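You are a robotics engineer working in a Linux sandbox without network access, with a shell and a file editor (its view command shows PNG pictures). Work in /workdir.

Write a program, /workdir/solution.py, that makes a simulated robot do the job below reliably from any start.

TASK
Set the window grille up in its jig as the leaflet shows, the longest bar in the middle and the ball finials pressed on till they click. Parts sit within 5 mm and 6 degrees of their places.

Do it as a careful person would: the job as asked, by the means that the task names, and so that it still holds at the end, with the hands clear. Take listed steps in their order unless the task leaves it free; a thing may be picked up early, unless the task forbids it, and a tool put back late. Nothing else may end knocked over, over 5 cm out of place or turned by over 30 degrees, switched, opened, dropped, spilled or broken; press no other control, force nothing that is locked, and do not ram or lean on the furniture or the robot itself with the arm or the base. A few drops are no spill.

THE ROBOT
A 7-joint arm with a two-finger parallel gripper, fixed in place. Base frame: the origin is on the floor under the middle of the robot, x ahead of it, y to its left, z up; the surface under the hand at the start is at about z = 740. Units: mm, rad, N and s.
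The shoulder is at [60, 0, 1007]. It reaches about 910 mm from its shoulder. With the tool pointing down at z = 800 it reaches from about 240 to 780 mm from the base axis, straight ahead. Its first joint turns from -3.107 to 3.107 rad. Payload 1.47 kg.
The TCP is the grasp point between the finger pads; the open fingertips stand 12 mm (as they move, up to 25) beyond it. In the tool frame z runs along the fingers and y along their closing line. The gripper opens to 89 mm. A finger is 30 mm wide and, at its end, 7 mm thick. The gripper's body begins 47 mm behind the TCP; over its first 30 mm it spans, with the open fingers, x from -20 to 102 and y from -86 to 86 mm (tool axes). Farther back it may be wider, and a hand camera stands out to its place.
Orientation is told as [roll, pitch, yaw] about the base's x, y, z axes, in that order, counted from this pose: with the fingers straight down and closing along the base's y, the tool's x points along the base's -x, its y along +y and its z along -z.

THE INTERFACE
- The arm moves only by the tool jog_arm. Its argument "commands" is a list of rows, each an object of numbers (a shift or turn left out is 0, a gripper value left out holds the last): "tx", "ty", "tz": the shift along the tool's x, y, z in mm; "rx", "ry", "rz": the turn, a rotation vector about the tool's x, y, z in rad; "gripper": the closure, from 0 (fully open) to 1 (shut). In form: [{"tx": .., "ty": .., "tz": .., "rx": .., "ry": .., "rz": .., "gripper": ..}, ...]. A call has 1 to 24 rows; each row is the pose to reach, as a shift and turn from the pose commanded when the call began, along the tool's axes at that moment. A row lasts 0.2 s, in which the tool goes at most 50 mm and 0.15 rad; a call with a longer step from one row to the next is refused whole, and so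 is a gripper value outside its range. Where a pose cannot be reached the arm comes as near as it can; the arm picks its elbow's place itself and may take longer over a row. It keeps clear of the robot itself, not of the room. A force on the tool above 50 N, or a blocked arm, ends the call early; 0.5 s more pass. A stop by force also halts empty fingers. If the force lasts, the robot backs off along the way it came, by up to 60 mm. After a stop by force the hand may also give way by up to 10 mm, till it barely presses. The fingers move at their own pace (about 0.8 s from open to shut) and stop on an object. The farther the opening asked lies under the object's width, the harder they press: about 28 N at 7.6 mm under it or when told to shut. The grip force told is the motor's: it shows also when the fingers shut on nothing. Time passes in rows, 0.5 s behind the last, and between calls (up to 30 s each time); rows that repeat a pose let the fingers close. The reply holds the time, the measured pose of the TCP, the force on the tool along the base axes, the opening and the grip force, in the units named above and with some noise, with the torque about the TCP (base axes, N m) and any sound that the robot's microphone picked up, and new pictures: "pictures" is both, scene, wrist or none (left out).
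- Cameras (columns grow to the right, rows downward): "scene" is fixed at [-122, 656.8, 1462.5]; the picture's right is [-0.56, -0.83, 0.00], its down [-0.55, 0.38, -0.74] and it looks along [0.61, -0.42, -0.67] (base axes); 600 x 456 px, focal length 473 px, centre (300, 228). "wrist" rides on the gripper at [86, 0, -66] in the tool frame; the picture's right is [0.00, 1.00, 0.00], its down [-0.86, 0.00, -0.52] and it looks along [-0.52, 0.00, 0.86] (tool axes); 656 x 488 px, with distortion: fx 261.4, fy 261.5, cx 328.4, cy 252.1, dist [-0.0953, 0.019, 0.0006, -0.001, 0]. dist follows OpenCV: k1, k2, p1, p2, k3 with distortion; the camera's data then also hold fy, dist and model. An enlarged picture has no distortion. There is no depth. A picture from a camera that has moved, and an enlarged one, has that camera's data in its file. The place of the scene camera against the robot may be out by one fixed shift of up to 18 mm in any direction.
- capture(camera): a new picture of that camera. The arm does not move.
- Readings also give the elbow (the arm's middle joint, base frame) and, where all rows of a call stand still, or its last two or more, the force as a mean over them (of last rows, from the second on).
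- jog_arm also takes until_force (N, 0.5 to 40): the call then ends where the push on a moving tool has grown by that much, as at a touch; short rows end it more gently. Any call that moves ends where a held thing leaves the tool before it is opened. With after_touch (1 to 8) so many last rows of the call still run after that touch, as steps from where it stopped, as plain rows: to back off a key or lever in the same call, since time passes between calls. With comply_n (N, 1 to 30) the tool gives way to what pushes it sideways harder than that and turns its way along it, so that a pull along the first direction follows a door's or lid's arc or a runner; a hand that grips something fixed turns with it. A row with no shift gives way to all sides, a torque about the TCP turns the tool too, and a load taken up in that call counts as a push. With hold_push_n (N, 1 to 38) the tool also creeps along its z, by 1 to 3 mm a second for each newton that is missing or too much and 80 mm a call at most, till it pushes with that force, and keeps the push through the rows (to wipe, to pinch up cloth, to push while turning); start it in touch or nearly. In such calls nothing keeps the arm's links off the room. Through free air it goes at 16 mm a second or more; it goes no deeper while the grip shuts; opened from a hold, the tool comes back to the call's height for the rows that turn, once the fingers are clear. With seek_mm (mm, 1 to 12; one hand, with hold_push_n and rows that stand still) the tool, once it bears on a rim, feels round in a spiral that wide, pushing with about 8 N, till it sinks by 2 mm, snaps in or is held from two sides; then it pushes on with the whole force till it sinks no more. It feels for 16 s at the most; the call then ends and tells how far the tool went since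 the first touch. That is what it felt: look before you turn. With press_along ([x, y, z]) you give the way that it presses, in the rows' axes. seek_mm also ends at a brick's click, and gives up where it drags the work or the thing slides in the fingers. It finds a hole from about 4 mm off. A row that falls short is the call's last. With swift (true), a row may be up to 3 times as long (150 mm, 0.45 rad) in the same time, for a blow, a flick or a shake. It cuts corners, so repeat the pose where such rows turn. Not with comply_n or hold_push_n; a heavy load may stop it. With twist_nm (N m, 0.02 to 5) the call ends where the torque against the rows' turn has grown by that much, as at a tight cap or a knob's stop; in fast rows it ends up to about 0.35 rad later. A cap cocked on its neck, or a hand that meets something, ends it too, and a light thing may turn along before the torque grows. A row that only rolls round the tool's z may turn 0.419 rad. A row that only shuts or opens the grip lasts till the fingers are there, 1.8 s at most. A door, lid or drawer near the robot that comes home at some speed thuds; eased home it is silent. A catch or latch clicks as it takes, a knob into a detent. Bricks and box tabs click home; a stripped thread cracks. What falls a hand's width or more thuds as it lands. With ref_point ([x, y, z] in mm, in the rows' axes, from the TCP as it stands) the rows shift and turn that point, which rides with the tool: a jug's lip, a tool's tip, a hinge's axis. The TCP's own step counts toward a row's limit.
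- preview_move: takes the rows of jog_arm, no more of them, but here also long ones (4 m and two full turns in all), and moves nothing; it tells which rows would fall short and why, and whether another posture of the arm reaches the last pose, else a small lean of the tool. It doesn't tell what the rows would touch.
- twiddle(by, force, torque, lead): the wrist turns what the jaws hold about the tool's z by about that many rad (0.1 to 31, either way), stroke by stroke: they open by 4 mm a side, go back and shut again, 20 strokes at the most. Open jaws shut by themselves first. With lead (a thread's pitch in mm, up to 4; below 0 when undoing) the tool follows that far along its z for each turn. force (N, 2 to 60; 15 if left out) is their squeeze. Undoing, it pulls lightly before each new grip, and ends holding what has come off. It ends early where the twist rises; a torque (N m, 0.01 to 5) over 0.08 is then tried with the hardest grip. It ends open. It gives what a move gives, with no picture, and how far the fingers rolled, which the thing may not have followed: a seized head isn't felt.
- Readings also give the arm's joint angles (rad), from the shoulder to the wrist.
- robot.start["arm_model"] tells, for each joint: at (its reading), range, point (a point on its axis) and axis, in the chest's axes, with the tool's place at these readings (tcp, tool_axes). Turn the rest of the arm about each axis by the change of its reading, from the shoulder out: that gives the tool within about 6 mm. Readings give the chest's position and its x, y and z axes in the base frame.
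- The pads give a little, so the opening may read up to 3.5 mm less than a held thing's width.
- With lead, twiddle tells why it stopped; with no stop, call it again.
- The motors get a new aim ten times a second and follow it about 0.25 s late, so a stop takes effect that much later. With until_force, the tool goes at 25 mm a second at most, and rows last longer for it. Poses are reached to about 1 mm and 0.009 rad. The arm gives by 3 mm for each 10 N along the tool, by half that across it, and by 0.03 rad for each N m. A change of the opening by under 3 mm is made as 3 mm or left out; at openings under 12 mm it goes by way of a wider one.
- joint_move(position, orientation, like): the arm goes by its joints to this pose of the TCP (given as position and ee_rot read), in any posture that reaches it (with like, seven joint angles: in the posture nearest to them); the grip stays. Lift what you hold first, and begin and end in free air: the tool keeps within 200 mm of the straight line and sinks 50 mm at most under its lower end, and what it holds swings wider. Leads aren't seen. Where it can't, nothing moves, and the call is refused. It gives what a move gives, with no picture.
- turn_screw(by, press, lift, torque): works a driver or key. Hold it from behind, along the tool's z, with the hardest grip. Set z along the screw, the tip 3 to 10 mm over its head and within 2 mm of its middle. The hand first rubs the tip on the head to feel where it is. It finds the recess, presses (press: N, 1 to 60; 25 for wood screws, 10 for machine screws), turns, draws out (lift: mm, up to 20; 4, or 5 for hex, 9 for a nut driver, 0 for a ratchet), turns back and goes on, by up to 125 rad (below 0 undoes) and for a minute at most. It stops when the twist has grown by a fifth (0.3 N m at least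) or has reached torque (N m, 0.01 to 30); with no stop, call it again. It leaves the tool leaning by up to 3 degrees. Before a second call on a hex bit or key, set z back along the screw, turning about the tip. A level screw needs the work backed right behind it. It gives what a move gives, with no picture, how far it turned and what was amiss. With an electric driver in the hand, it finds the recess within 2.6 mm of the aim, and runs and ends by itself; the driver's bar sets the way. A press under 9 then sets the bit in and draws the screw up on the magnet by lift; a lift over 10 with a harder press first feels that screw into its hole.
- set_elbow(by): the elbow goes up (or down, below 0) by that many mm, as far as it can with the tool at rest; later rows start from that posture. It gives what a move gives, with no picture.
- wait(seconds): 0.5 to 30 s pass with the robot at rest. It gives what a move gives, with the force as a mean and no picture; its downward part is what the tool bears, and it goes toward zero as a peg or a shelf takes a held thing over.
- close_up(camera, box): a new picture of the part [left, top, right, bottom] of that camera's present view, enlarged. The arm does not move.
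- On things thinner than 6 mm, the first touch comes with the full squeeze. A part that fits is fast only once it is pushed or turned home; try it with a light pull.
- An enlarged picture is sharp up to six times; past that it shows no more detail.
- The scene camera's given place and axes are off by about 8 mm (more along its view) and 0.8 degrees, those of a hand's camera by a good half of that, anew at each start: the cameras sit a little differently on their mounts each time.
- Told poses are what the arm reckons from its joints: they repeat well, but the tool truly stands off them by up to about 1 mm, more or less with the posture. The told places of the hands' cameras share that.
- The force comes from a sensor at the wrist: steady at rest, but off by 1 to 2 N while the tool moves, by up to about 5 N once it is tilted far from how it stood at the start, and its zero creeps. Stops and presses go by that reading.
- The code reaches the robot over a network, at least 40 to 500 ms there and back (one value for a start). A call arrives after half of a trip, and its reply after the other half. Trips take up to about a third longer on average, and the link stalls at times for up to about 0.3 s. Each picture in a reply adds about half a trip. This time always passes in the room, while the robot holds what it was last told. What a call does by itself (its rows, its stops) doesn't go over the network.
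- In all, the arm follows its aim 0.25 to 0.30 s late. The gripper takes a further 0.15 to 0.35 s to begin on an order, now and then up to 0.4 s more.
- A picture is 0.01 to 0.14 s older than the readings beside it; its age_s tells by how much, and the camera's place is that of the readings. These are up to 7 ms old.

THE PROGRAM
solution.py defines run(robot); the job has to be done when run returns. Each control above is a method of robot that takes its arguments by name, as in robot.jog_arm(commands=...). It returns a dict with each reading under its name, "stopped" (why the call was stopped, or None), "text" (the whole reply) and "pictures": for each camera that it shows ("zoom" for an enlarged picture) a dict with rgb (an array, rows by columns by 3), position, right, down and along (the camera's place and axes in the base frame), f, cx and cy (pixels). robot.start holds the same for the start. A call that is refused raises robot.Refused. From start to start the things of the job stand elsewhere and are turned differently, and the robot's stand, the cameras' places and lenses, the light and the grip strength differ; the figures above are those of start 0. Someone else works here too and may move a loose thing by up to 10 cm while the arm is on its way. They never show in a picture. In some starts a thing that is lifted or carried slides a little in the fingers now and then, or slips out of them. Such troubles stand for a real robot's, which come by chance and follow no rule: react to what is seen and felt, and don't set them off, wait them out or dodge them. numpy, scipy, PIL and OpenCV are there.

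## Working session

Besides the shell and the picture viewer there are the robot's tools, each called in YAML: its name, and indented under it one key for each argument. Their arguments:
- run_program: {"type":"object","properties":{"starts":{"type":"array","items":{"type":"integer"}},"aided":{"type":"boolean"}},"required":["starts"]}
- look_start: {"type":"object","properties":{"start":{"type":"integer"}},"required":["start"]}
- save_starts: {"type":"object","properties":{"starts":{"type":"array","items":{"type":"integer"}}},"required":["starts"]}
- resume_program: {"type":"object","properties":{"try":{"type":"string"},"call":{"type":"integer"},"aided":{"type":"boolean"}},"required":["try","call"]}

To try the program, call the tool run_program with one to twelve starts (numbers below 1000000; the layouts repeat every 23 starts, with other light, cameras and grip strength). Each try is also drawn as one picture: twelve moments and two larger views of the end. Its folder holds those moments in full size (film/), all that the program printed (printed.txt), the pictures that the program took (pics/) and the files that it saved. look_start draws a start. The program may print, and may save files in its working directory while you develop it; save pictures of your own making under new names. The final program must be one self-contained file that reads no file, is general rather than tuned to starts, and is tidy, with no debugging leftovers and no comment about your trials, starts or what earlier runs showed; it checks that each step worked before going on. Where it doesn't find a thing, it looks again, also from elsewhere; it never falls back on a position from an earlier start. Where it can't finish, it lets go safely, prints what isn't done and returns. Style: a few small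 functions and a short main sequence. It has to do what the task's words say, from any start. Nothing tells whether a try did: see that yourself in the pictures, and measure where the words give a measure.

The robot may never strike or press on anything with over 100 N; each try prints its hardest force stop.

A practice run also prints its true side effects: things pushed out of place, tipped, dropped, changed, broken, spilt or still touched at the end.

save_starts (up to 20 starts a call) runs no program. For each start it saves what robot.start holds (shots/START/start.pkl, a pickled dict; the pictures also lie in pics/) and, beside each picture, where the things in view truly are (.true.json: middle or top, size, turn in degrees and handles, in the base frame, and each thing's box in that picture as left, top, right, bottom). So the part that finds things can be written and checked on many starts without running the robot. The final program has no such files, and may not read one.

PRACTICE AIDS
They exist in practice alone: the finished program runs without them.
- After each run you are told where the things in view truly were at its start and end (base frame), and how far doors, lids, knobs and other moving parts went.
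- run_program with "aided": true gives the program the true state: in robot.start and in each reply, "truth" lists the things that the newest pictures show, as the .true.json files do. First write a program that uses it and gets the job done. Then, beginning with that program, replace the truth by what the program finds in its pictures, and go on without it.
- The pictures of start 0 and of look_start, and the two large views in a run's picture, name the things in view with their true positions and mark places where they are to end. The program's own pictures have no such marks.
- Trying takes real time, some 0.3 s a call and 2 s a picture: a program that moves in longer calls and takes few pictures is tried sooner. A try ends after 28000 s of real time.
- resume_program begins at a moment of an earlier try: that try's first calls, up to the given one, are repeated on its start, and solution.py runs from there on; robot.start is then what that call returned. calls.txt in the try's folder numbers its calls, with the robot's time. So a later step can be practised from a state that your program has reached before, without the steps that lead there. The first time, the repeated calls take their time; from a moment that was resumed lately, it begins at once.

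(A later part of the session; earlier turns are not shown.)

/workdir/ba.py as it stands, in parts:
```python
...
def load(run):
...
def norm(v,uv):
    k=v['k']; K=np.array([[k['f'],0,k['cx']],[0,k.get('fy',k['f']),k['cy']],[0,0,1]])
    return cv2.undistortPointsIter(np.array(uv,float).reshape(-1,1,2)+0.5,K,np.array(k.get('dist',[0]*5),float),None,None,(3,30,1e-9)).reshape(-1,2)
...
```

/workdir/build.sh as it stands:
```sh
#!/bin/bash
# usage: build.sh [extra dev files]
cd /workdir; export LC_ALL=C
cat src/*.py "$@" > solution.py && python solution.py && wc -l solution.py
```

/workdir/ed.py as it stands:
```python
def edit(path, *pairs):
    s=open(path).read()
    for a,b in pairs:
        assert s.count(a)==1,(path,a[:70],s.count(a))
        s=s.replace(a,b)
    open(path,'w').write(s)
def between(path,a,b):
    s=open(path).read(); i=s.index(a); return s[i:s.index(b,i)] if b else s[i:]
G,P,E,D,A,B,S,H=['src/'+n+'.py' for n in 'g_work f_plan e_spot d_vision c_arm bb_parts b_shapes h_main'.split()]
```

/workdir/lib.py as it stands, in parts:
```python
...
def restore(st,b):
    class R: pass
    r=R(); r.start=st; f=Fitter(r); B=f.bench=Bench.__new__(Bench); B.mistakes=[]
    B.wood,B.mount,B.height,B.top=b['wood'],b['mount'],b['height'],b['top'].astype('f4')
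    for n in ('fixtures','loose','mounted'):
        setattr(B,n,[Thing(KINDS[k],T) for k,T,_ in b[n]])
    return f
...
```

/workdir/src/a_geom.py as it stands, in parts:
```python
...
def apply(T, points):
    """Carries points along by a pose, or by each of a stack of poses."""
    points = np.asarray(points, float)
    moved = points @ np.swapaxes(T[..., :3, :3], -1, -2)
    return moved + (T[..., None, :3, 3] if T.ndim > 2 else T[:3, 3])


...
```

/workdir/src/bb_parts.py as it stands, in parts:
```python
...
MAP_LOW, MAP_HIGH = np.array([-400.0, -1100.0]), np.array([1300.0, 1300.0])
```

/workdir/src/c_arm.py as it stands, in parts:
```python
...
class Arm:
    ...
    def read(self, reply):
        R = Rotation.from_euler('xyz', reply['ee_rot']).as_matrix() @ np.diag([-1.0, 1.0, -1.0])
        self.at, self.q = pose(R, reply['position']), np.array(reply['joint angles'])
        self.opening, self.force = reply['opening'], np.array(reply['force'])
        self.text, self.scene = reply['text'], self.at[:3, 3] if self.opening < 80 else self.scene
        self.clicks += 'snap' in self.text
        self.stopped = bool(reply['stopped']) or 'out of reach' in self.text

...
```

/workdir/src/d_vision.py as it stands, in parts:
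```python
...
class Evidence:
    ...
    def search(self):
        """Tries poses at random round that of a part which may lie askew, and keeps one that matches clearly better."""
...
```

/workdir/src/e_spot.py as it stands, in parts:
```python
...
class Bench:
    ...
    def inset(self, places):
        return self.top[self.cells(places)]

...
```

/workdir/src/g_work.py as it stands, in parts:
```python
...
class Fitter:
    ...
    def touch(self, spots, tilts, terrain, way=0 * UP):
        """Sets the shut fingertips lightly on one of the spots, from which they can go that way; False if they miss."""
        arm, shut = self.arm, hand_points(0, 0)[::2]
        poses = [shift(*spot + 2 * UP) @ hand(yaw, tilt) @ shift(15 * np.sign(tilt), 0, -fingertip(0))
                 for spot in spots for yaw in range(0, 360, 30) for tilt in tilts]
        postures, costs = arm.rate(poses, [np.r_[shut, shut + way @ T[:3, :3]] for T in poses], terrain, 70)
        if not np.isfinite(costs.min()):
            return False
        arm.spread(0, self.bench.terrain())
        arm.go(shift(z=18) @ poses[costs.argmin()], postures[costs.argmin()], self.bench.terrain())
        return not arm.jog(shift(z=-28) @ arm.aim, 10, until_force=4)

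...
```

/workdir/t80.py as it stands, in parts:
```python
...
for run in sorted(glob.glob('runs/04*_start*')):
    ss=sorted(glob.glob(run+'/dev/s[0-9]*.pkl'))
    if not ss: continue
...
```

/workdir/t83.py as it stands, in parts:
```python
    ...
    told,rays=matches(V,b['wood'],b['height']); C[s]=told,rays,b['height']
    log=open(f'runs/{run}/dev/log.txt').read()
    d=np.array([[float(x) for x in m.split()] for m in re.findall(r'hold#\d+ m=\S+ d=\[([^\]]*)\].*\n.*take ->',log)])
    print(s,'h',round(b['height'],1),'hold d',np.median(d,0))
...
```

```bash
cd /workdir && export OMP_NUM_THREADS=1 && cat > t84.py <<'E'
from lib import *
import re,os,collections
ins=collections.defaultdict(list); nd=collections.Counter(); nr=0
for run in sorted(glob.glob('runs/0*_start*')):
    n=int(run[5:8])
    if n<22 or not os.path.exists(run+'/dev/log.txt'): continue
    ss=sorted(glob.glob(run+'/dev/s[0-9]*.pkl'))
    if not ss: continue
    b=pickle.load(open(ss[0],'rb')); J=[T for k,T,_ in b['fixtures'] if k=='jig']
    if not J: continue
    J=J[0]; top=b['top'].astype('f4'); inset=lambda p: top[tuple(np.round((p[:2]-MAP_LOW)/5).astype(int))]
    if n>=33 and not b['mounted']:
        for k,T,_ in b['loose']: ins[k].append(inset(T[:3,3]))
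    L=open(run+'/dev/log.txt').read().split('\n'); last=None; nr+=1
    for i,l in enumerate(L):
        m=re.search(r' take (\D+?) \[([^\]]*)\]',l)
        if m: last=m[1],apply(J,[float(x) for x in m[2].split()])
        if 'the held thing l' in l and '~' in l and last:
            k,p=last; nd[k]+=1
            if k not in ('sleeve','ring','finial'): continue
            where='take' if any('TROUBLE in take' in x for x in L[i:i+5]) else 'put'
            found=None
            for x in L[i+1:]:
                if ' take ' in x and 'TROUBLE' not in x: break
                m=re.findall(k+r' \[([^\]]*)\]',x) if 'best ->' in x else None
                if m: found=np.array([float(v) for v in m[0].split()])
            print(run[5:],k,where,re.search(r'(row \d+)?',l[l.index('~')+10:])[0],re.search(r' z (\S+)',l)[1],'inset',round(inset(p)),'moved',None if found is None else (round(np.linalg.norm((found-p)[:2])),round(inset(found))))
print(nr,nd)
for k,v in ins.items(): print(k,np.percentile(v,[2,5,10,25,50]).round())
E
python t84.py
```

```text
022_start1 finial put  834.7 inset 301 moved None
022_start1 ring put  907.0 inset 98 moved None
022_start1 ring put row 6 929.0 inset 151 moved None
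022_start1 ring put  940.0 inset 147 moved None
022_start8 finial put row 5 829.4 inset 301 moved None
022_start8 ring put row 6 967.0 inset 214 moved None
022_start8 finial take row 3 837.4 inset 98 moved None
022_start8 finial take row 3 837.7 inset 35 moved None
024_start1 finial put  835.1 inset 301 moved None
024_start1 ring put row 12 844.3 inset 98 moved None
024_start9 ring take row 3 864.4 inset 245 moved None
024_start9 ring put row 6 956.6 inset 70 moved None
025_start13 sleeve put  1030.4 inset 55 moved (400, 270)
025_start16 ring take row 3 862.7 inset 145 moved (32, 165)
027_start14 finial take row 3 838.8 inset 150 moved (65, 165)
028_start36 ring put row 8 862.8 inset 270 moved (21, 280)
029_start18 sleeve put row 6 983.5 inset 115 moved (39, 90)
029_start18 ring take row 3 866.7 inset 185 moved (3, 185)
029_start18 finial take row 3 838.6 inset 165 moved (29, 145)
029_start18 finial put  840.3 inset 60 moved (39, 90)
029_start18 finial put  851.4 inset 100 moved (508, 300)
029_start26 ring put row 14 844.0 inset 221 moved (203, 154)
029_start26 ring put row 16 967.6 inset 126 moved (373, 273)
029_start26 ring put row 10 865.2 inset 119 moved (158, 203)
029_start26 finial put row 7 1003.1 inset 133 moved (53, 81)
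029_start29 sleeve put row 5 841.8 inset 340 moved (63, 345)
033_start38 sleeve put row 5 950.3 inset 320 moved (75, 330)
033_start39 ring take row 3 865.2 inset 145 moved (81, 220)
033_start39 finial take row 1 793.6 inset 95 moved (34, 75)
033_start40 ring take row 3 863.6 inset 205 moved (4, 200)
033_start43 sleeve take row 3 876.0 inset 343 moved (8, 340)
033_start43 sleeve take row 3 877.7 inset 266 moved (73, 263)
033_start43 finial put row 4 837.4 inset 203 moved (181, 182)
033_start43 finial put row 14 971.1 inset 105 moved (110, 102)
034_start48 ring put row 7 1065.3 inset 220 moved (461, 285)
034_start48 finial put  848.3 inset 75 moved (160, 235)
034_start48 finial take row 3 835.8 inset 175 moved (47, 205)
034_start48 finial put row 11 839.8 inset 190 moved (138, 165)
034_start48 finial put row 2 793.0 inset 180 moved (809, 120)
035_start46 sleeve put row 5 927.9 inset 235 moved (33, 221)
035_start53 sleeve take row 3 877.4 inset 193 moved (74, 161)
035_start53 ring put row 19 864.5 inset 221 moved (184, 277)
035_start55 finial take row 3 787.9 inset 330 moved (11, 315)
035_start57 finial take row 3 836.7 inset 336 moved (14, 340)
035_start57 ring put row 13 864.2 inset 298 moved (54, 315)
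035_start57 ring put row 12 845.0 inset 319 moved (221, 224)
035_start58 sleeve put row 5 877.0 inset 203 moved (67, 256)
035_start58 sleeve take row 3 873.3 inset 39 moved None
037_start57 finial take row 3 837.3 inset 81 moved (4, 77)
037_start57 finial put  914.3 inset 81 moved (94, 172)
040_start60 finial take row 3 836.1 inset 110 moved (11, 120)
040_start63 ring put row 9 978.6 inset 110 moved (400, 310)
040_start63 finial put row 7 840.1 inset 50 moved (38, 80)
040_start63 finial put row 17 842.3 inset 85 moved (98, 50)
040_start66 finial put row 12 837.5 inset 203 moved (263, 193)
040_start66 finial take row 3 838.3 inset 109 moved (60, 84)
040_start66 finial take row 3 838.7 inset 88 moved (11, 98)
040_start66 finial put row 6 905.4 inset 105 moved (101, 109)
040_start69 sleeve put row 6 941.3 inset 133 moved (43, 172)
040_start69 finial take row 3 835.6 inset 63 moved (3, 67)
70 Counter({'finial': 29, 'ring': 20, 'sleeve': 11, 'short bar': 9, 'rail': 6, 'medium bar': 3, 'long bar': 1})
finial [ 36.  42.  50.  70. 133.]
rail [238. 240. 242. 247. 300.]
ring [ 41.  46.  53. 104. 205.]
long bar [279. 280. 280. 284. 285.]
medium bar [328. 329. 330. 333. 343.]
short bar [343. 343. 343. 347. 350.]
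sleeve [ 42.  53.  60. 126. 217.]
```

```bash
cd /workdir && python - <<'E'
from ed import *
edit(G,("        if not np.isfinite(costs.min()):\n            return False","        if not np.isfinite(costs).any():\n            return False"))
E
./build.sh hooks.py; cat dev.cfg; free -m | head -2
```

```text
1989 solution.py
dict(survey=25, recover=25)
               total        used        free      shared  buff/cache   available
Mem:            3984         439        3179          13         635        3545
```

run_program:
  starts: [67,68,70,71,72,73,74,75]

```text
start 67: the program ran to its end; ended at 2312 s after 1361 calls; force stops 0; side effects: none; picture: runs/041_start67/film.png
truly, at the start (base frame, mm): punched rail middle [500.0, -480.0, 766.0], turned -90.0 degrees; punched rail middle [564.0, -481.0, 766.0], turned -86.0 degrees; punched rail middle [610.0, -480.0, 766.0], turned -90.0 degrees; short square bar middle [605.0, 79.0, 844.0], turned -90.0 degrees; medium square bar middle [605.0, 223.0, 857.0], turned -90.0 degrees; long square bar middle [605.0, 271.0, 869.0], turned -90.0 degrees; medium square bar middle [605.0, 175.0, 857.0], turned -90.0 degrees; short square bar middle [605.0, 127.0, 844.0], turned -90.0 degrees; knuckled sleeve middle [488.0, 349.0, 770.0], turned -65.0 degrees; knuckled sleeve middle [601.0, -33.0, 770.0], turned 91.0 degrees; knuckled sleeve middle [379.0, -176.0, 770.0], turned -100.0 degrees; scroll ring middle [419.0, 341.0, 763.0], turned -124.0 degrees; scroll ring middle [309.0, -79.0, 763.0], turned -63.0 degrees; scroll ring middle [545.0, 325.0, 763.0], turned -38.0 degrees; scroll ring middle [343.0, 51.0, 763.0], turned -179.0 degrees; ball finial middle [591.0, -137.0, 750.0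], turned -22.0 degrees
truly, at the end (base frame, mm): punched rail middle [510.0, -150.0, 788.0], turned -90.0 degrees; punched rail middle [511.0, -150.0, 856.0], turned -90.0 degrees; punched rail middle [511.0, -150.0, 910.0], turned 90.0 degrees; short square bar middle [510.0, -266.0, 844.0], turned -180.0 degrees; medium square bar middle [510.0, -92.0, 857.0], turned 180.0 degrees; long square bar middle [510.0, -150.0, 870.0], turned -90.0 degrees; medium square bar middle [510.0, -208.0, 857.0], turned -180.0 degrees; short square bar middle [510.0, -34.0, 844.0], turned 0.0 degrees; knuckled sleeve middle [511.0, -150.0, 822.0], turned 9.0 degrees; knuckled sleeve middle [510.0, -266.0, 822.0], turned 32.0 degrees; knuckled sleeve middle [510.0, -34.0, 822.0], turned -6.0 degrees; scroll ring middle [511.0, -236.0, 883.0], turned 90.0 degrees; scroll ring middle [511.0, -62.0, 883.0], turned 90.0 degrees; scroll ring middle [512.0, -122.0, 883.0], turned 90.0 degrees; scroll ring middle [510.0, -178.0, 883.0], turned 90.0 degrees; ball finial middle [510.0, -92.0, 966.0], turned 0.0 degrees

start 68: the program ran to its end; ended at 2863 s after 1558 calls; force stops 0; side effects: none; picture: runs/041_start68/film.png
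truly, at the start (base frame, mm): punched rail middle [696.0, 93.0, 766.0], turned -44.0 degrees; punched rail middle [728.0, 124.0, 766.0], turned -44.0 degrees; punched rail middle [775.0, 164.0, 766.0], turned -44.0 degrees; short square bar middle [372.0, 554.0, 844.0], turned -45.0 degrees; medium square bar middle [270.0, 656.0, 857.0], turned -45.0 degrees; long square bar middle [236.0, 690.0, 869.0], turned -45.0 degrees; medium square bar middle [304.0, 622.0, 857.0], turned -45.0 degrees; short square bar middle [338.0, 588.0, 844.0], turned -45.0 degrees; knuckled sleeve middle [154.0, 352.0, 770.0], turned 127.0 degrees; knuckled sleeve middle [161.0, 646.0, 770.0], turned 99.0 degrees; knuckled sleeve middle [255.0, 256.0, 770.0], turned 55.0 degrees; scroll ring middle [381.0, 616.0, 763.0], turned 27.0 degrees; scroll ring middle [337.0, 484.0, 748.0], turned -132.0 degrees; scroll ring middle [483.0, 193.0, 763.0], turned 22.0 degrees; scroll ring middle [520.0, 354.0, 763.0], turned 162.0 degrees; ball finial middle [339.0, 361.0, 750.0], turned -65.0 degrees
truly, at the end (base frame, mm): punched rail middle [467.0, 325.0, 910.0], turned -45.0 degrees; punched rail middle [467.0, 326.0, 856.0], turned 135.0 degrees; punched rail middle [467.0, 325.0, 788.0], turned -45.0 degrees; short square bar middle [549.0, 243.0, 844.0], turned -135.0 degrees; medium square bar middle [426.0, 366.0, 857.0], turned 46.0 degrees; long square bar middle [467.0, 326.0, 869.0], turned -45.0 degrees; medium square bar middle [508.0, 284.0, 857.0], turned -135.0 degrees; short square bar middle [385.0, 407.0, 844.0], turned -135.0 degrees; knuckled sleeve middle [467.0, 326.0, 822.0], turned -126.0 degrees; knuckled sleeve middle [384.0, 407.0, 822.0], turned 17.0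 degrees; knuckled sleeve middle [549.0, 244.0, 822.0], turned -34.0 degrees; scroll ring middle [489.0, 305.0, 883.0], turned -45.0 degrees; scroll ring middle [406.0, 386.0, 883.0], turned -45.0 degrees; scroll ring middle [447.0, 345.0, 883.0], turned -44.0 degrees; scroll ring middle [528.0, 264.0, 883.0], turned 136.0 degrees; ball finial middle [426.0, 366.0, 966.0], turned 7.0 degrees
Trying again: the finial has turned in the fingers.

start 70: the program ran to its end; ended at 2495 s after 1378 calls; force stops 0; side effects: none; picture: runs/041_start70/film.png
truly, at the start (base frame, mm): punched rail middle [622.0, 156.0, 766.0], turned -45.0 degrees; punched rail middle [661.0, 195.0, 766.0], turned -45.0 degrees; punched rail middle [700.0, 233.0, 766.0], turned -45.0 degrees; short square bar middle [301.0, 625.0, 844.0], turned -45.0 degrees; medium square bar middle [199.0, 727.0, 857.0], turned -45.0 degrees; long square bar middle [165.0, 761.0, 869.0], turned -45.0 degrees; medium square bar middle [233.0, 693.0, 857.0], turned -45.0 degrees; short square bar middle [267.0, 659.0, 844.0], turned -45.0 degrees; knuckled sleeve middle [41.0, 470.0, 770.0], turned -49.0 degrees; knuckled sleeve middle [175.0, 555.0, 770.0], turned -141.0 degrees; knuckled sleeve middle [262.0, 550.0, 770.0], turned 62.0 degrees; scroll ring middle [230.0, 470.0, 763.0], turned 103.0 degrees; scroll ring middle [368.0, 498.0, 763.0], turned -58.0 degrees; scroll ring middle [241.0, 792.0, 748.0], turned -30.0 degrees; scroll ring middle [450.0, 487.0, 763.0], turned -156.0 degrees; ball finial middle [449.0, 395.0, 763.0], turned -66.0 degrees
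truly, at the end (base frame, mm): punched rail middle [396.0, 396.0, 788.0], turned 135.0 degrees; punched rail middle [397.0, 396.0, 856.0], turned 135.0 degrees; punched rail middle [397.0, 396.0, 910.0], turned -45.0 degrees; short square bar middle [478.0, 314.0, 845.0], turned -135.0 degrees; medium square bar middle [355.0, 437.0, 857.0], turned -45.0 degrees; long square bar middle [396.0, 396.0, 870.0], turned -134.0 degrees; medium square bar middle [437.0, 355.0, 857.0], turned 135.0 degrees; short square bar middle [314.0, 478.0, 844.0], turned 45.0 degrees; knuckled sleeve middle [478.0, 314.0, 822.0], turned -154.0 degrees; knuckled sleeve middle [314.0, 478.0, 822.0], turned -141.0 degrees; knuckled sleeve middle [397.0, 397.0, 822.0], turned 131.0 degrees; scroll ring middle [376.0, 418.0, 883.0], turned 135.0 degrees; scroll ring middle [459.0, 334.0, 883.0], turned 134.0 degrees; scroll ring middle [336.0, 458.0, 883.0], turned 135.0 degrees; scroll ring middle [417.0, 376.0, 883.0], turned -45.0 degrees; ball finial middle [479.0, 314.0, 941.0], turned -45.0 degrees

start 71: the program ran to its end; ended at 2337 s after 1233 calls; force stops 0; side effects: none; picture: runs/041_start71/film.png
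truly, at the start (base frame, mm): punched rail middle [443.0, -383.0, 766.0], turned -88.0 degrees; punched rail middle [497.0, -381.0, 766.0], turned -92.0 degrees; punched rail middle [552.0, -381.0, 766.0], turned -92.0 degrees; short square bar middle [555.0, 179.0, 844.0], turned -90.0 degrees; medium square bar middle [555.0, 323.0, 857.0], turned -90.0 degrees; long square bar middle [555.0, 371.0, 869.0], turned -90.0 degrees; medium square bar middle [555.0, 275.0, 857.0], turned -90.0 degrees; short square bar middle [555.0, 227.0, 844.0], turned -90.0 degrees; knuckled sleeve middle [396.0, 206.0, 770.0], turned -97.0 degrees; knuckled sleeve middle [419.0, 312.0, 770.0], turned -104.0 degrees; knuckled sleeve middle [258.0, 197.0, 770.0], turned 114.0 degrees; scroll ring middle [516.0, 105.0, 763.0], turned -115.0 degrees; scroll ring middle [552.0, 438.0, 763.0], turned 150.0 degrees; scroll ring middle [427.0, 279.0, 763.0], turned 98.0 degrees; scroll ring middle [251.0, -202.0, 763.0], turned -170.0 degrees; ball finial middle [291.0, -143.0, 750.0], turned -92.0 degrees
truly, at the end (base frame, mm): punched rail middle [460.0, -50.0, 910.0], turned 90.0 degrees; punched rail middle [460.0, -50.0, 856.0], turned -90.0 degrees; punched rail middle [460.0, -51.0, 788.0], turned -90.0 degrees; short square bar middle [460.0, -166.0, 844.0], turned 180.0 degrees; medium square bar middle [460.0, 8.0, 857.0], turned 180.0 degrees; long square bar middle [460.0, -50.0, 869.0], turned -90.0 degrees; medium square bar middle [460.0, -108.0, 857.0], turned 180.0 degrees; short square bar middle [460.0, 66.0, 844.0], turned 180.0 degrees; knuckled sleeve middle [460.0, -50.0, 822.0], turned -131.0 degrees; knuckled sleeve middle [461.0, 66.0, 822.0], turned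 -138.0 degrees; knuckled sleeve middle [460.0, -167.0, 822.0], turned 26.0 degrees; scroll ring middle [460.0, 36.0, 883.0], turned -90.0 degrees; scroll ring middle [460.0, -80.0, 883.0], turned 91.0 degrees; scroll ring middle [459.0, -137.0, 883.0], turned -89.0 degrees; scroll ring middle [460.0, -20.0, 883.0], turned -90.0 degrees; ball finial middle [460.0, -50.0, 991.0], turned -15.0 degrees

start 72: the program ran to its end; ended at 2063 s after 1283 calls; force stops 0; side effects: none; picture: runs/041_start72/film.png
truly, at the start (base frame, mm): punched rail middle [764.0, 14.0, 766.0], turned -45.0 degrees; punched rail middle [802.0, 51.0, 766.0], turned -46.0 degrees; punched rail middle [841.0, 92.0, 766.0], turned -45.0 degrees; short square bar middle [443.0, 484.0, 844.0], turned -45.0 degrees; medium square bar middle [341.0, 586.0, 857.0], turned -45.0 degrees; long square bar middle [307.0, 619.0, 869.0], turned -45.0 degrees; medium square bar middle [375.0, 552.0, 857.0], turned -45.0 degrees; short square bar middle [409.0, 518.0, 844.0], turned -45.0 degrees; knuckled sleeve middle [147.0, 375.0, 770.0], turned -56.0 degrees; knuckled sleeve middle [635.0, 408.0, 770.0], turned -159.0 degrees; knuckled sleeve middle [390.0, 328.0, 770.0], turned 44.0 degrees; scroll ring middle [140.0, 557.0, 763.0], turned -116.0 degrees; scroll ring middle [396.0, 238.0, 763.0], turned -62.0 degrees; scroll ring middle [242.0, 317.0, 763.0], turned 50.0 degrees; scroll ring middle [382.0, 122.0, 763.0], turned 152.0 degrees; ball finial middle [458.0, 184.0, 750.0], turned 149.0 degrees
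truly, at the end (base frame, mm): punched rail middle [538.0, 255.0, 856.0], turned 135.0 degrees; punched rail middle [538.0, 255.0, 910.0], turned -45.0 degrees; punched rail middle [538.0, 255.0, 788.0], turned 135.0 degrees; short square bar middle [619.0, 173.0, 845.0], turned -135.0 degrees; medium square bar middle [496.0, 296.0, 857.0], turned -135.0 degrees; long square bar middle [538.0, 255.0, 870.0], turned -45.0 degrees; medium square bar middle [579.0, 214.0, 857.0], turned -135.0 degrees; short square bar middle [455.0, 337.0, 844.0], turned 45.0 degrees; knuckled sleeve middle [620.0, 173.0, 822.0], turned 170.0 degrees; knuckled sleeve middle [538.0, 255.0, 822.0], turned -59.0 degrees; knuckled sleeve middle [455.0, 337.0, 822.0], turned -39.0 degrees; scroll ring middle [600.0, 195.0, 883.0], turned 135.0 degrees; scroll ring middle [475.0, 317.0, 883.0], turned -45.0 degrees; scroll ring middle [558.0, 235.0, 883.0], turned -46.0 degrees; scroll ring middle [517.0, 275.0, 883.0], turned -45.0 degrees; ball finial middle [497.0, 296.0, 966.0], turned 90.0 degrees

start 73: the program ran to its end; ended at 2154 s after 1357 calls; force stops 0; side effects: none; picture: runs/041_start73/film.png
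truly, at the start (base frame, mm): punched rail middle [500.0, -430.0, 766.0], turned -90.0 degrees; punched rail middle [560.0, -434.0, 766.0], turned -89.0 degrees; punched rail middle [610.0, -430.0, 766.0], turned -90.0 degrees; short square bar middle [605.0, 129.0, 844.0], turned -90.0 degrees; medium square bar middle [605.0, 273.0, 857.0], turned -90.0 degrees; long square bar middle [605.0, 321.0, 869.0], turned -90.0 degrees; medium square bar middle [605.0, 225.0, 857.0], turned -90.0 degrees; short square bar middle [605.0, 177.0, 844.0], turned -90.0 degrees; knuckled sleeve middle [601.0, -14.0, 770.0], turned -37.0 degrees; knuckled sleeve middle [740.0, 55.0, 770.0], turned 67.0 degrees; knuckled sleeve middle [402.0, -92.0, 770.0], turned -21.0 degrees; scroll ring middle [540.0, 102.0, 763.0], turned 94.0 degrees; scroll ring middle [553.0, 233.0, 763.0], turned 78.0 degrees; scroll ring middle [430.0, 51.0, 763.0], turned -71.0 degrees; scroll ring middle [326.0, 313.0, 763.0], turned -140.0 degrees; ball finial middle [637.0, -251.0, 750.0], turned -145.0 degrees
truly, at the end (base frame, mm): punched rail middle [510.0, -100.0, 788.0], turned -90.0 degrees; punched rail middle [510.0, -100.0, 856.0], turned 90.0 degrees; punched rail middle [511.0, -100.0, 910.0], turned -90.0 degrees; short square bar middle [510.0, -216.0, 844.0], turned -180.0 degrees; medium square bar middle [510.0, -158.0, 857.0], turned -180.0 degrees; long square bar middle [510.0, -100.0, 869.0], turned -90.0 degrees; medium square bar middle [510.0, -42.0, 857.0], turned -90.0 degrees; short square bar middle [510.0, 16.0, 844.0], turned -180.0 degrees; knuckled sleeve middle [510.0, -216.0, 822.0], turned -78.0 degrees; knuckled sleeve middle [510.0, 16.0, 822.0],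 turned -23.0 degrees; knuckled sleeve middle [510.0, -100.0, 822.0], turned -95.0 degrees; scroll ring middle [510.0, -128.0, 883.0], turned -90.0 degrees; scroll ring middle [511.0, -13.0, 883.0], turned 90.0 degrees; scroll ring middle [511.0, -72.0, 883.0], turned -90.0 degrees; scroll ring middle [511.0, -187.0, 883.0], turned 90.0 degrees; ball finial middle [510.0, -42.0, 966.0], turned 46.0 degrees

start 74: the program ran to its end; ended at 2052 s after 1293 calls; force stops 0; side effects: none; picture: runs/041_start74/film.png
truly, at the start (base frame, mm): punched rail middle [728.0, 50.0, 766.0], turned -45.0 degrees; punched rail middle [767.0, 89.0, 766.0], turned -45.0 degrees; punched rail middle [808.0, 128.0, 766.0], turned -48.0 degrees; short square bar middle [407.0, 519.0, 844.0], turned -45.0 degrees; medium square bar middle [305.0, 621.0, 857.0], turned -45.0 degrees; long square bar middle [271.0, 655.0, 869.0], turned -45.0 degrees; medium square bar middle [339.0, 587.0, 857.0], turned -45.0 degrees; short square bar middle [373.0, 553.0, 844.0], turned -45.0 degrees; knuckled sleeve middle [134.0, 436.0, 770.0], turned -66.0 degrees; knuckled sleeve middle [281.0, 510.0, 770.0], turned 158.0 degrees; knuckled sleeve middle [213.0, 530.0, 770.0], turned -148.0 degrees; scroll ring middle [317.0, 370.0, 763.0], turned -179.0 degrees; scroll ring middle [100.0, 523.0, 763.0], turned 12.0 degrees; scroll ring middle [175.0, 571.0, 763.0], turned 139.0 degrees; scroll ring middle [362.0, 455.0, 763.0], turned 27.0 degrees; ball finial middle [545.0, 352.0, 750.0], turned -35.0 degrees
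truly, at the end (base frame, mm): punched rail middle [503.0, 290.0, 856.0], turned 135.0 degrees; punched rail middle [503.0, 290.0, 910.0], turned -45.0 degrees; punched rail middle [502.0, 290.0, 788.0], turned 135.0 degrees; short square bar middle [584.0, 208.0, 845.0], turned -135.0 degrees; medium square bar middle [461.0, 331.0, 857.0], turned -135.0 degrees; long square bar middle [502.0, 290.0, 870.0], turned -45.0 degrees; medium square bar middle [543.0, 249.0, 857.0], turned -135.0 degrees; short square bar middle [420.0, 372.0, 845.0], turned -135.0 degrees; knuckled sleeve middle [584.0, 208.0, 822.0], turned 159.0 degrees; knuckled sleeve middle [421.0, 372.0, 822.0], turned -142.0 degrees; knuckled sleeve middle [503.0, 291.0, 822.0], turned -56.0 degrees; scroll ring middle [441.0, 350.0, 883.0], turned 135.0 degrees; scroll ring middle [524.0, 271.0, 883.0], turned -45.0 degrees; scroll ring middle [565.0, 229.0, 883.0], turned -45.0 degrees; scroll ring middle [483.0, 311.0, 883.0], turned 135.0 degrees; ball finial middle [462.0, 331.0, 966.0], turned -61.0 degrees
Trying again: a move was cut short.

start 75: the program ran to its end; ended at 4186 s after 2626 calls; force stops 0; side effects: wg ball4 is still touched; picture: runs/041_start75/film.png
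truly, at the start (base frame, mm): punched rail middle [441.0, -481.0, 766.0], turned -90.0 degrees; punched rail middle [505.0, -480.0, 766.0], turned -90.0 degrees; punched rail middle [558.0, -482.0, 766.0], turned -84.0 degrees; short square bar middle [555.0, 79.0, 844.0], turned -90.0 degrees; medium square bar middle [555.0, 223.0, 857.0], turned -90.0 degrees; long square bar middle [555.0, 271.0, 869.0], turned -90.0 degrees; medium square bar middle [555.0, 175.0, 857.0], turned -90.0 degrees; short square bar middle [555.0, 127.0, 844.0], turned -90.0 degrees; knuckled sleeve middle [627.0, -12.0, 770.0], turned 55.0 degrees; knuckled sleeve middle [367.0, -114.0, 770.0], turned 73.0 degrees; knuckled sleeve middle [566.0, -243.0, 770.0], turned 86.0 degrees; scroll ring middle [396.0, 101.0, 763.0], turned -179.0 degrees; scroll ring middle [282.0, -166.0, 763.0], turned 33.0 degrees; scroll ring middle [378.0, -52.0, 748.0], turned -98.0 degrees; scroll ring middle [308.0, -97.0, 763.0], turned -51.0 degrees; ball finial middle [387.0, -209.0, 750.0], turned -97.0 degrees
truly, at the end (base frame, mm): punched rail middle [460.0, -150.0, 788.0], turned 90.0 degrees; punched rail middle [460.0, -150.0, 856.0], turned -90.0 degrees; punched rail middle [460.0, -150.0, 910.0], turned 90.0 degrees; short square bar middle [460.0, -266.0, 844.0], turned -180.0 degrees; medium square bar middle [460.0, -92.0, 857.0], turned -180.0 degrees; long square bar middle [460.0, -150.0, 869.0], turned -90.0 degrees; medium square bar middle [460.0, -208.0, 857.0], turned 180.0 degrees; short square bar middle [460.0, -34.0, 844.0], turned 1.0 degrees; knuckled sleeve middle [460.0, -151.0, 822.0], turned 116.0 degrees; knuckled sleeve middle [460.0, -35.0, 822.0],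 turned -150.0 degrees; knuckled sleeve middle [459.0, -266.0, 822.0], turned 16.0 degrees; scroll ring middle [459.0, -238.0, 883.0], turned 91.0 degrees; scroll ring middle [460.0, -120.0, 883.0], turned 91.0 degrees; scroll ring middle [461.0, -64.0, 883.0], turned -90.0 degrees; scroll ring middle [461.0, -180.0, 883.0], turned -90.0 degrees; ball finial middle [460.0, -34.0, 941.0], turned 42.0 degrees
Trying again: the finial has slipped out.
Trying again: no finial is to be found.
```

```bash
cd /workdir && python an.py 041; for d in runs/041_start*; do echo $d $(grep -c snap $d/dev/log.txt); done; ls runs/041_start75 runs/041_start75/dev | head -80
```

```text
## 041_start67
383 find_urgent -> [('finial', '[-138. -134.9 10.1]')] | 416 find_urgent -> [('finial', '[-137.4 -134.8 9.6]')] | 1361 end 312 MB t=2312 cpu=254
## 041_start68
116 reject fit#5 finial m=0.13 d=[0.2 0.1 - | 116 survey | 426 find_urgent -> [('ring', '[-17.4 -58.2 20.6]')] | 457 find_urgent -> [('finial', '[115.3 58.9 7.5]'), ('ring', '[-16.7 -58. 20.]')] | 499 find_urgent -> [('ring', '[-16.7 -58. 20.]')] | 980 ring hold#130 m=65/60/74/58/57/65/64 d=[1.9 -0.5 -2.9] r=[-0.7 0. 0.6] op=16.0  | 1183 finial ~ jog_arm row 4: it sank and bears z 955.1 F [-0.3, -0.2, 3.4] op 22.1 | 1374 finial press -> False | 1378 finial hold#197 m=20/23/21/20/18/19/16/37/38/36/40/43/38/37/41/24/21/22/16/24/21/2 | 1378 TROUBLE in put the finial has turned in the fingers | 1411 reject fit#200 finial m=0.14 d=[0.2 -0. | 1411 survey | 1558 end 361 MB t=2862 cpu=291
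## 041_start70
363 find_urgent -> [('finial', '[-33.6 -39.8 19.9]'), ('ring', '[91.8 -53. 18.7]')] | 398 find_urgent -> [('finial', '[-34.9 -39.2 19.7]'), ('ring', '[90.5 -52.3 18.4]')] | 438 find_urgent -> [('ring', '[90.5 -52.3 18.4]')] | 452 ring hold#44 m=57/69/74/46/42/55/24 d=[0.6 -1. -4.2] r=[-0.7 -0. 0.4] op=15.9  | 727 REFUSED joint_move it found no way there; nothing moved | 732 REFUSED joint_move it found no way there; nothing moved | 851 ring hold#117 m=60/74/78/59/59/57/47 d=[2. 0.1 -2.9] r=[0.5 0. -0.5] op=15.9  | 888 ring hold#124 m=59/68/74/54/57/42/33 d=[1.5 0.3 -3.1] r=[0.2 -0. 0.3] op=15.9  | 1085 ring hold#148 m=67/78/79/67/67/63/30 d=[2.7 -0.9 -3.] r=[-0.7 0. 0.6] op=15.9  | 1376 end 317 MB t=2494 cpu=271
## 041_start71
1233 end 335 MB t=2336 cpu=230
## 041_start72
361 find_urgent -> [('rail', '[-330. -100.5 24.6]')] | 817 ring hold#115 m=55/64/68/47/48/46/48 d=[1.8 0.7 -4.1] r=[0.9 -0. -0.3] op=16.0  | 824 ring hold#116 m=53/53/62/64/65/22/23 d=[-2.2 -0.8 4.3] r=[0.3 0. -0.2] op=16.0  | 1283 end 314 MB t=2063 cpu=251
## 041_start73
816 ring hold#115 m=57/73/74/56/55/54/47 d=[2.9 1. -3.8] r=[-0.5 0. 0.5] op=16.0  | 1098 finial ~ jog_arm row 4: it sank and bears z 983.2 F [-0.3, 1.0, -0.6] op 22.1 | 1357 end 315 MB t=2154 cpu=256
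## 041_start74
371 find_urgent -> [('finial', '[16.5 -79.1 8.9]'), ('rail', '[-330.7 -101.9 24.4]')] | 406 find_urgent -> [('finial', '[16.5 -79.6 8.3]')] | 1074 finial ~ jog_arm row 4: it sank and bears z 954.5 F [-0.3, 1.5, -1.8] op 21.9 | 1189 finial ~ jog_arm row 6: the held thing le z 887.4 F [0.7, -0.3, -0.1] op 0.0 | 1189 TROUBLE in put a move was cut short | 1193 survey | 1293 end 358 MB t=2052 cpu=232
## 041_start75
395 rail hold#33 m=44/74/73/75/72/66/32 d=[1.7 -0.6 2.6] r=[-0. 0.3 -0.2] op=21.9  | 781 ring hold#108 m=72/69/81/66/68/32/29 d=[0.7 -0. -4.] r=[0. 0. 0.4] op=16.0  | 963 rail hold#143 m=43/71/72/71/72/33/32 d=[-0.9 0.6 3.8] r=[0. 1.3 0.1] op=21.9  | 1031 finial ~ jog_arm row 3: the held thing le z 836.6 F [-0.5, -0.2, 0.6] op 0.0 | 1032 finial ~ wait None heard: thud, thud, thud, thud z 836.3 F [-0.4, -0.2, 0.5] op 0.0 | 1033 TROUBLE in take the finial has slipped out | 1066 survey | 1125 survey | 1184 survey | 1240 survey | 1295 survey | 1350 survey | 1448 survey | 1505 survey | 1560 survey | 1615 survey | 1727 survey | 1786 survey | 1842 survey | 1897 survey | 1998 survey | 2054 survey | 2112 survey | 2171 survey | 2270 survey | 2329 survey | 2385 survey | 2440 survey | 2514 reject fit#184 finial m=0.24 d=[0.2 -0. | 2514 survey | 2571 survey | 2626 STOP survey | 2626 end 349 MB t=4186 cpu=314
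runs/041_start67 5
runs/041_start68 5
runs/041_start70 5
runs/041_start71 5
runs/041_start72 5
runs/041_start73 5
runs/041_start74 5
runs/041_start75 4
runs/041_start75:
calls.txt
dev
film
film.png
pics
printed.txt
solution.py

runs/041_start75/dev:
f0001.jpg
f0001.pkl
f0002.jpg
f0002.pkl
f0003.jpg
f0003.pkl
f0004.jpg
f0004.pkl
f0005.jpg
f0005.pkl
f0006.jpg
f0006.pkl
f0007.jpg
f0007.pkl
f0008.jpg
f0008.pkl
f0009.jpg
f0009.pkl
f0010.jpg
f0010.pkl
f0011.jpg
f0011.pkl
f0012.jpg
f0012.pkl
f0013.jpg
f0013.pkl
f0014.jpg
f0014.pkl
f0015.jpg
f0015.pkl
f0016.jpg
f0016.pkl
f0017.jpg
f0017.pkl
f0018.jpg
f0018.pkl
f0019.jpg
f0019.pkl
f0020.jpg
f0020.pkl
f0021.jpg
f0021.pkl
f0022.jpg
f0022.pkl
f0023.jpg
f0023.pkl
f0024.jpg
f0024.pkl
f0025.jpg
f0025.pkl
f0026.jpg
f0026.pkl
f0027.jpg
f0027.pkl
f0028.jpg
f0028.pkl
f0029.jpg
f0029.pkl
f0030.jpg
f0030.pkl
f0031.jpg
f0031.pkl
f0032.jpg
f0032.pkl
f0033.jpg
f0033.pkl
f0034.jpg
f0034.pkl
f0035.jpg
f0035.pkl
```

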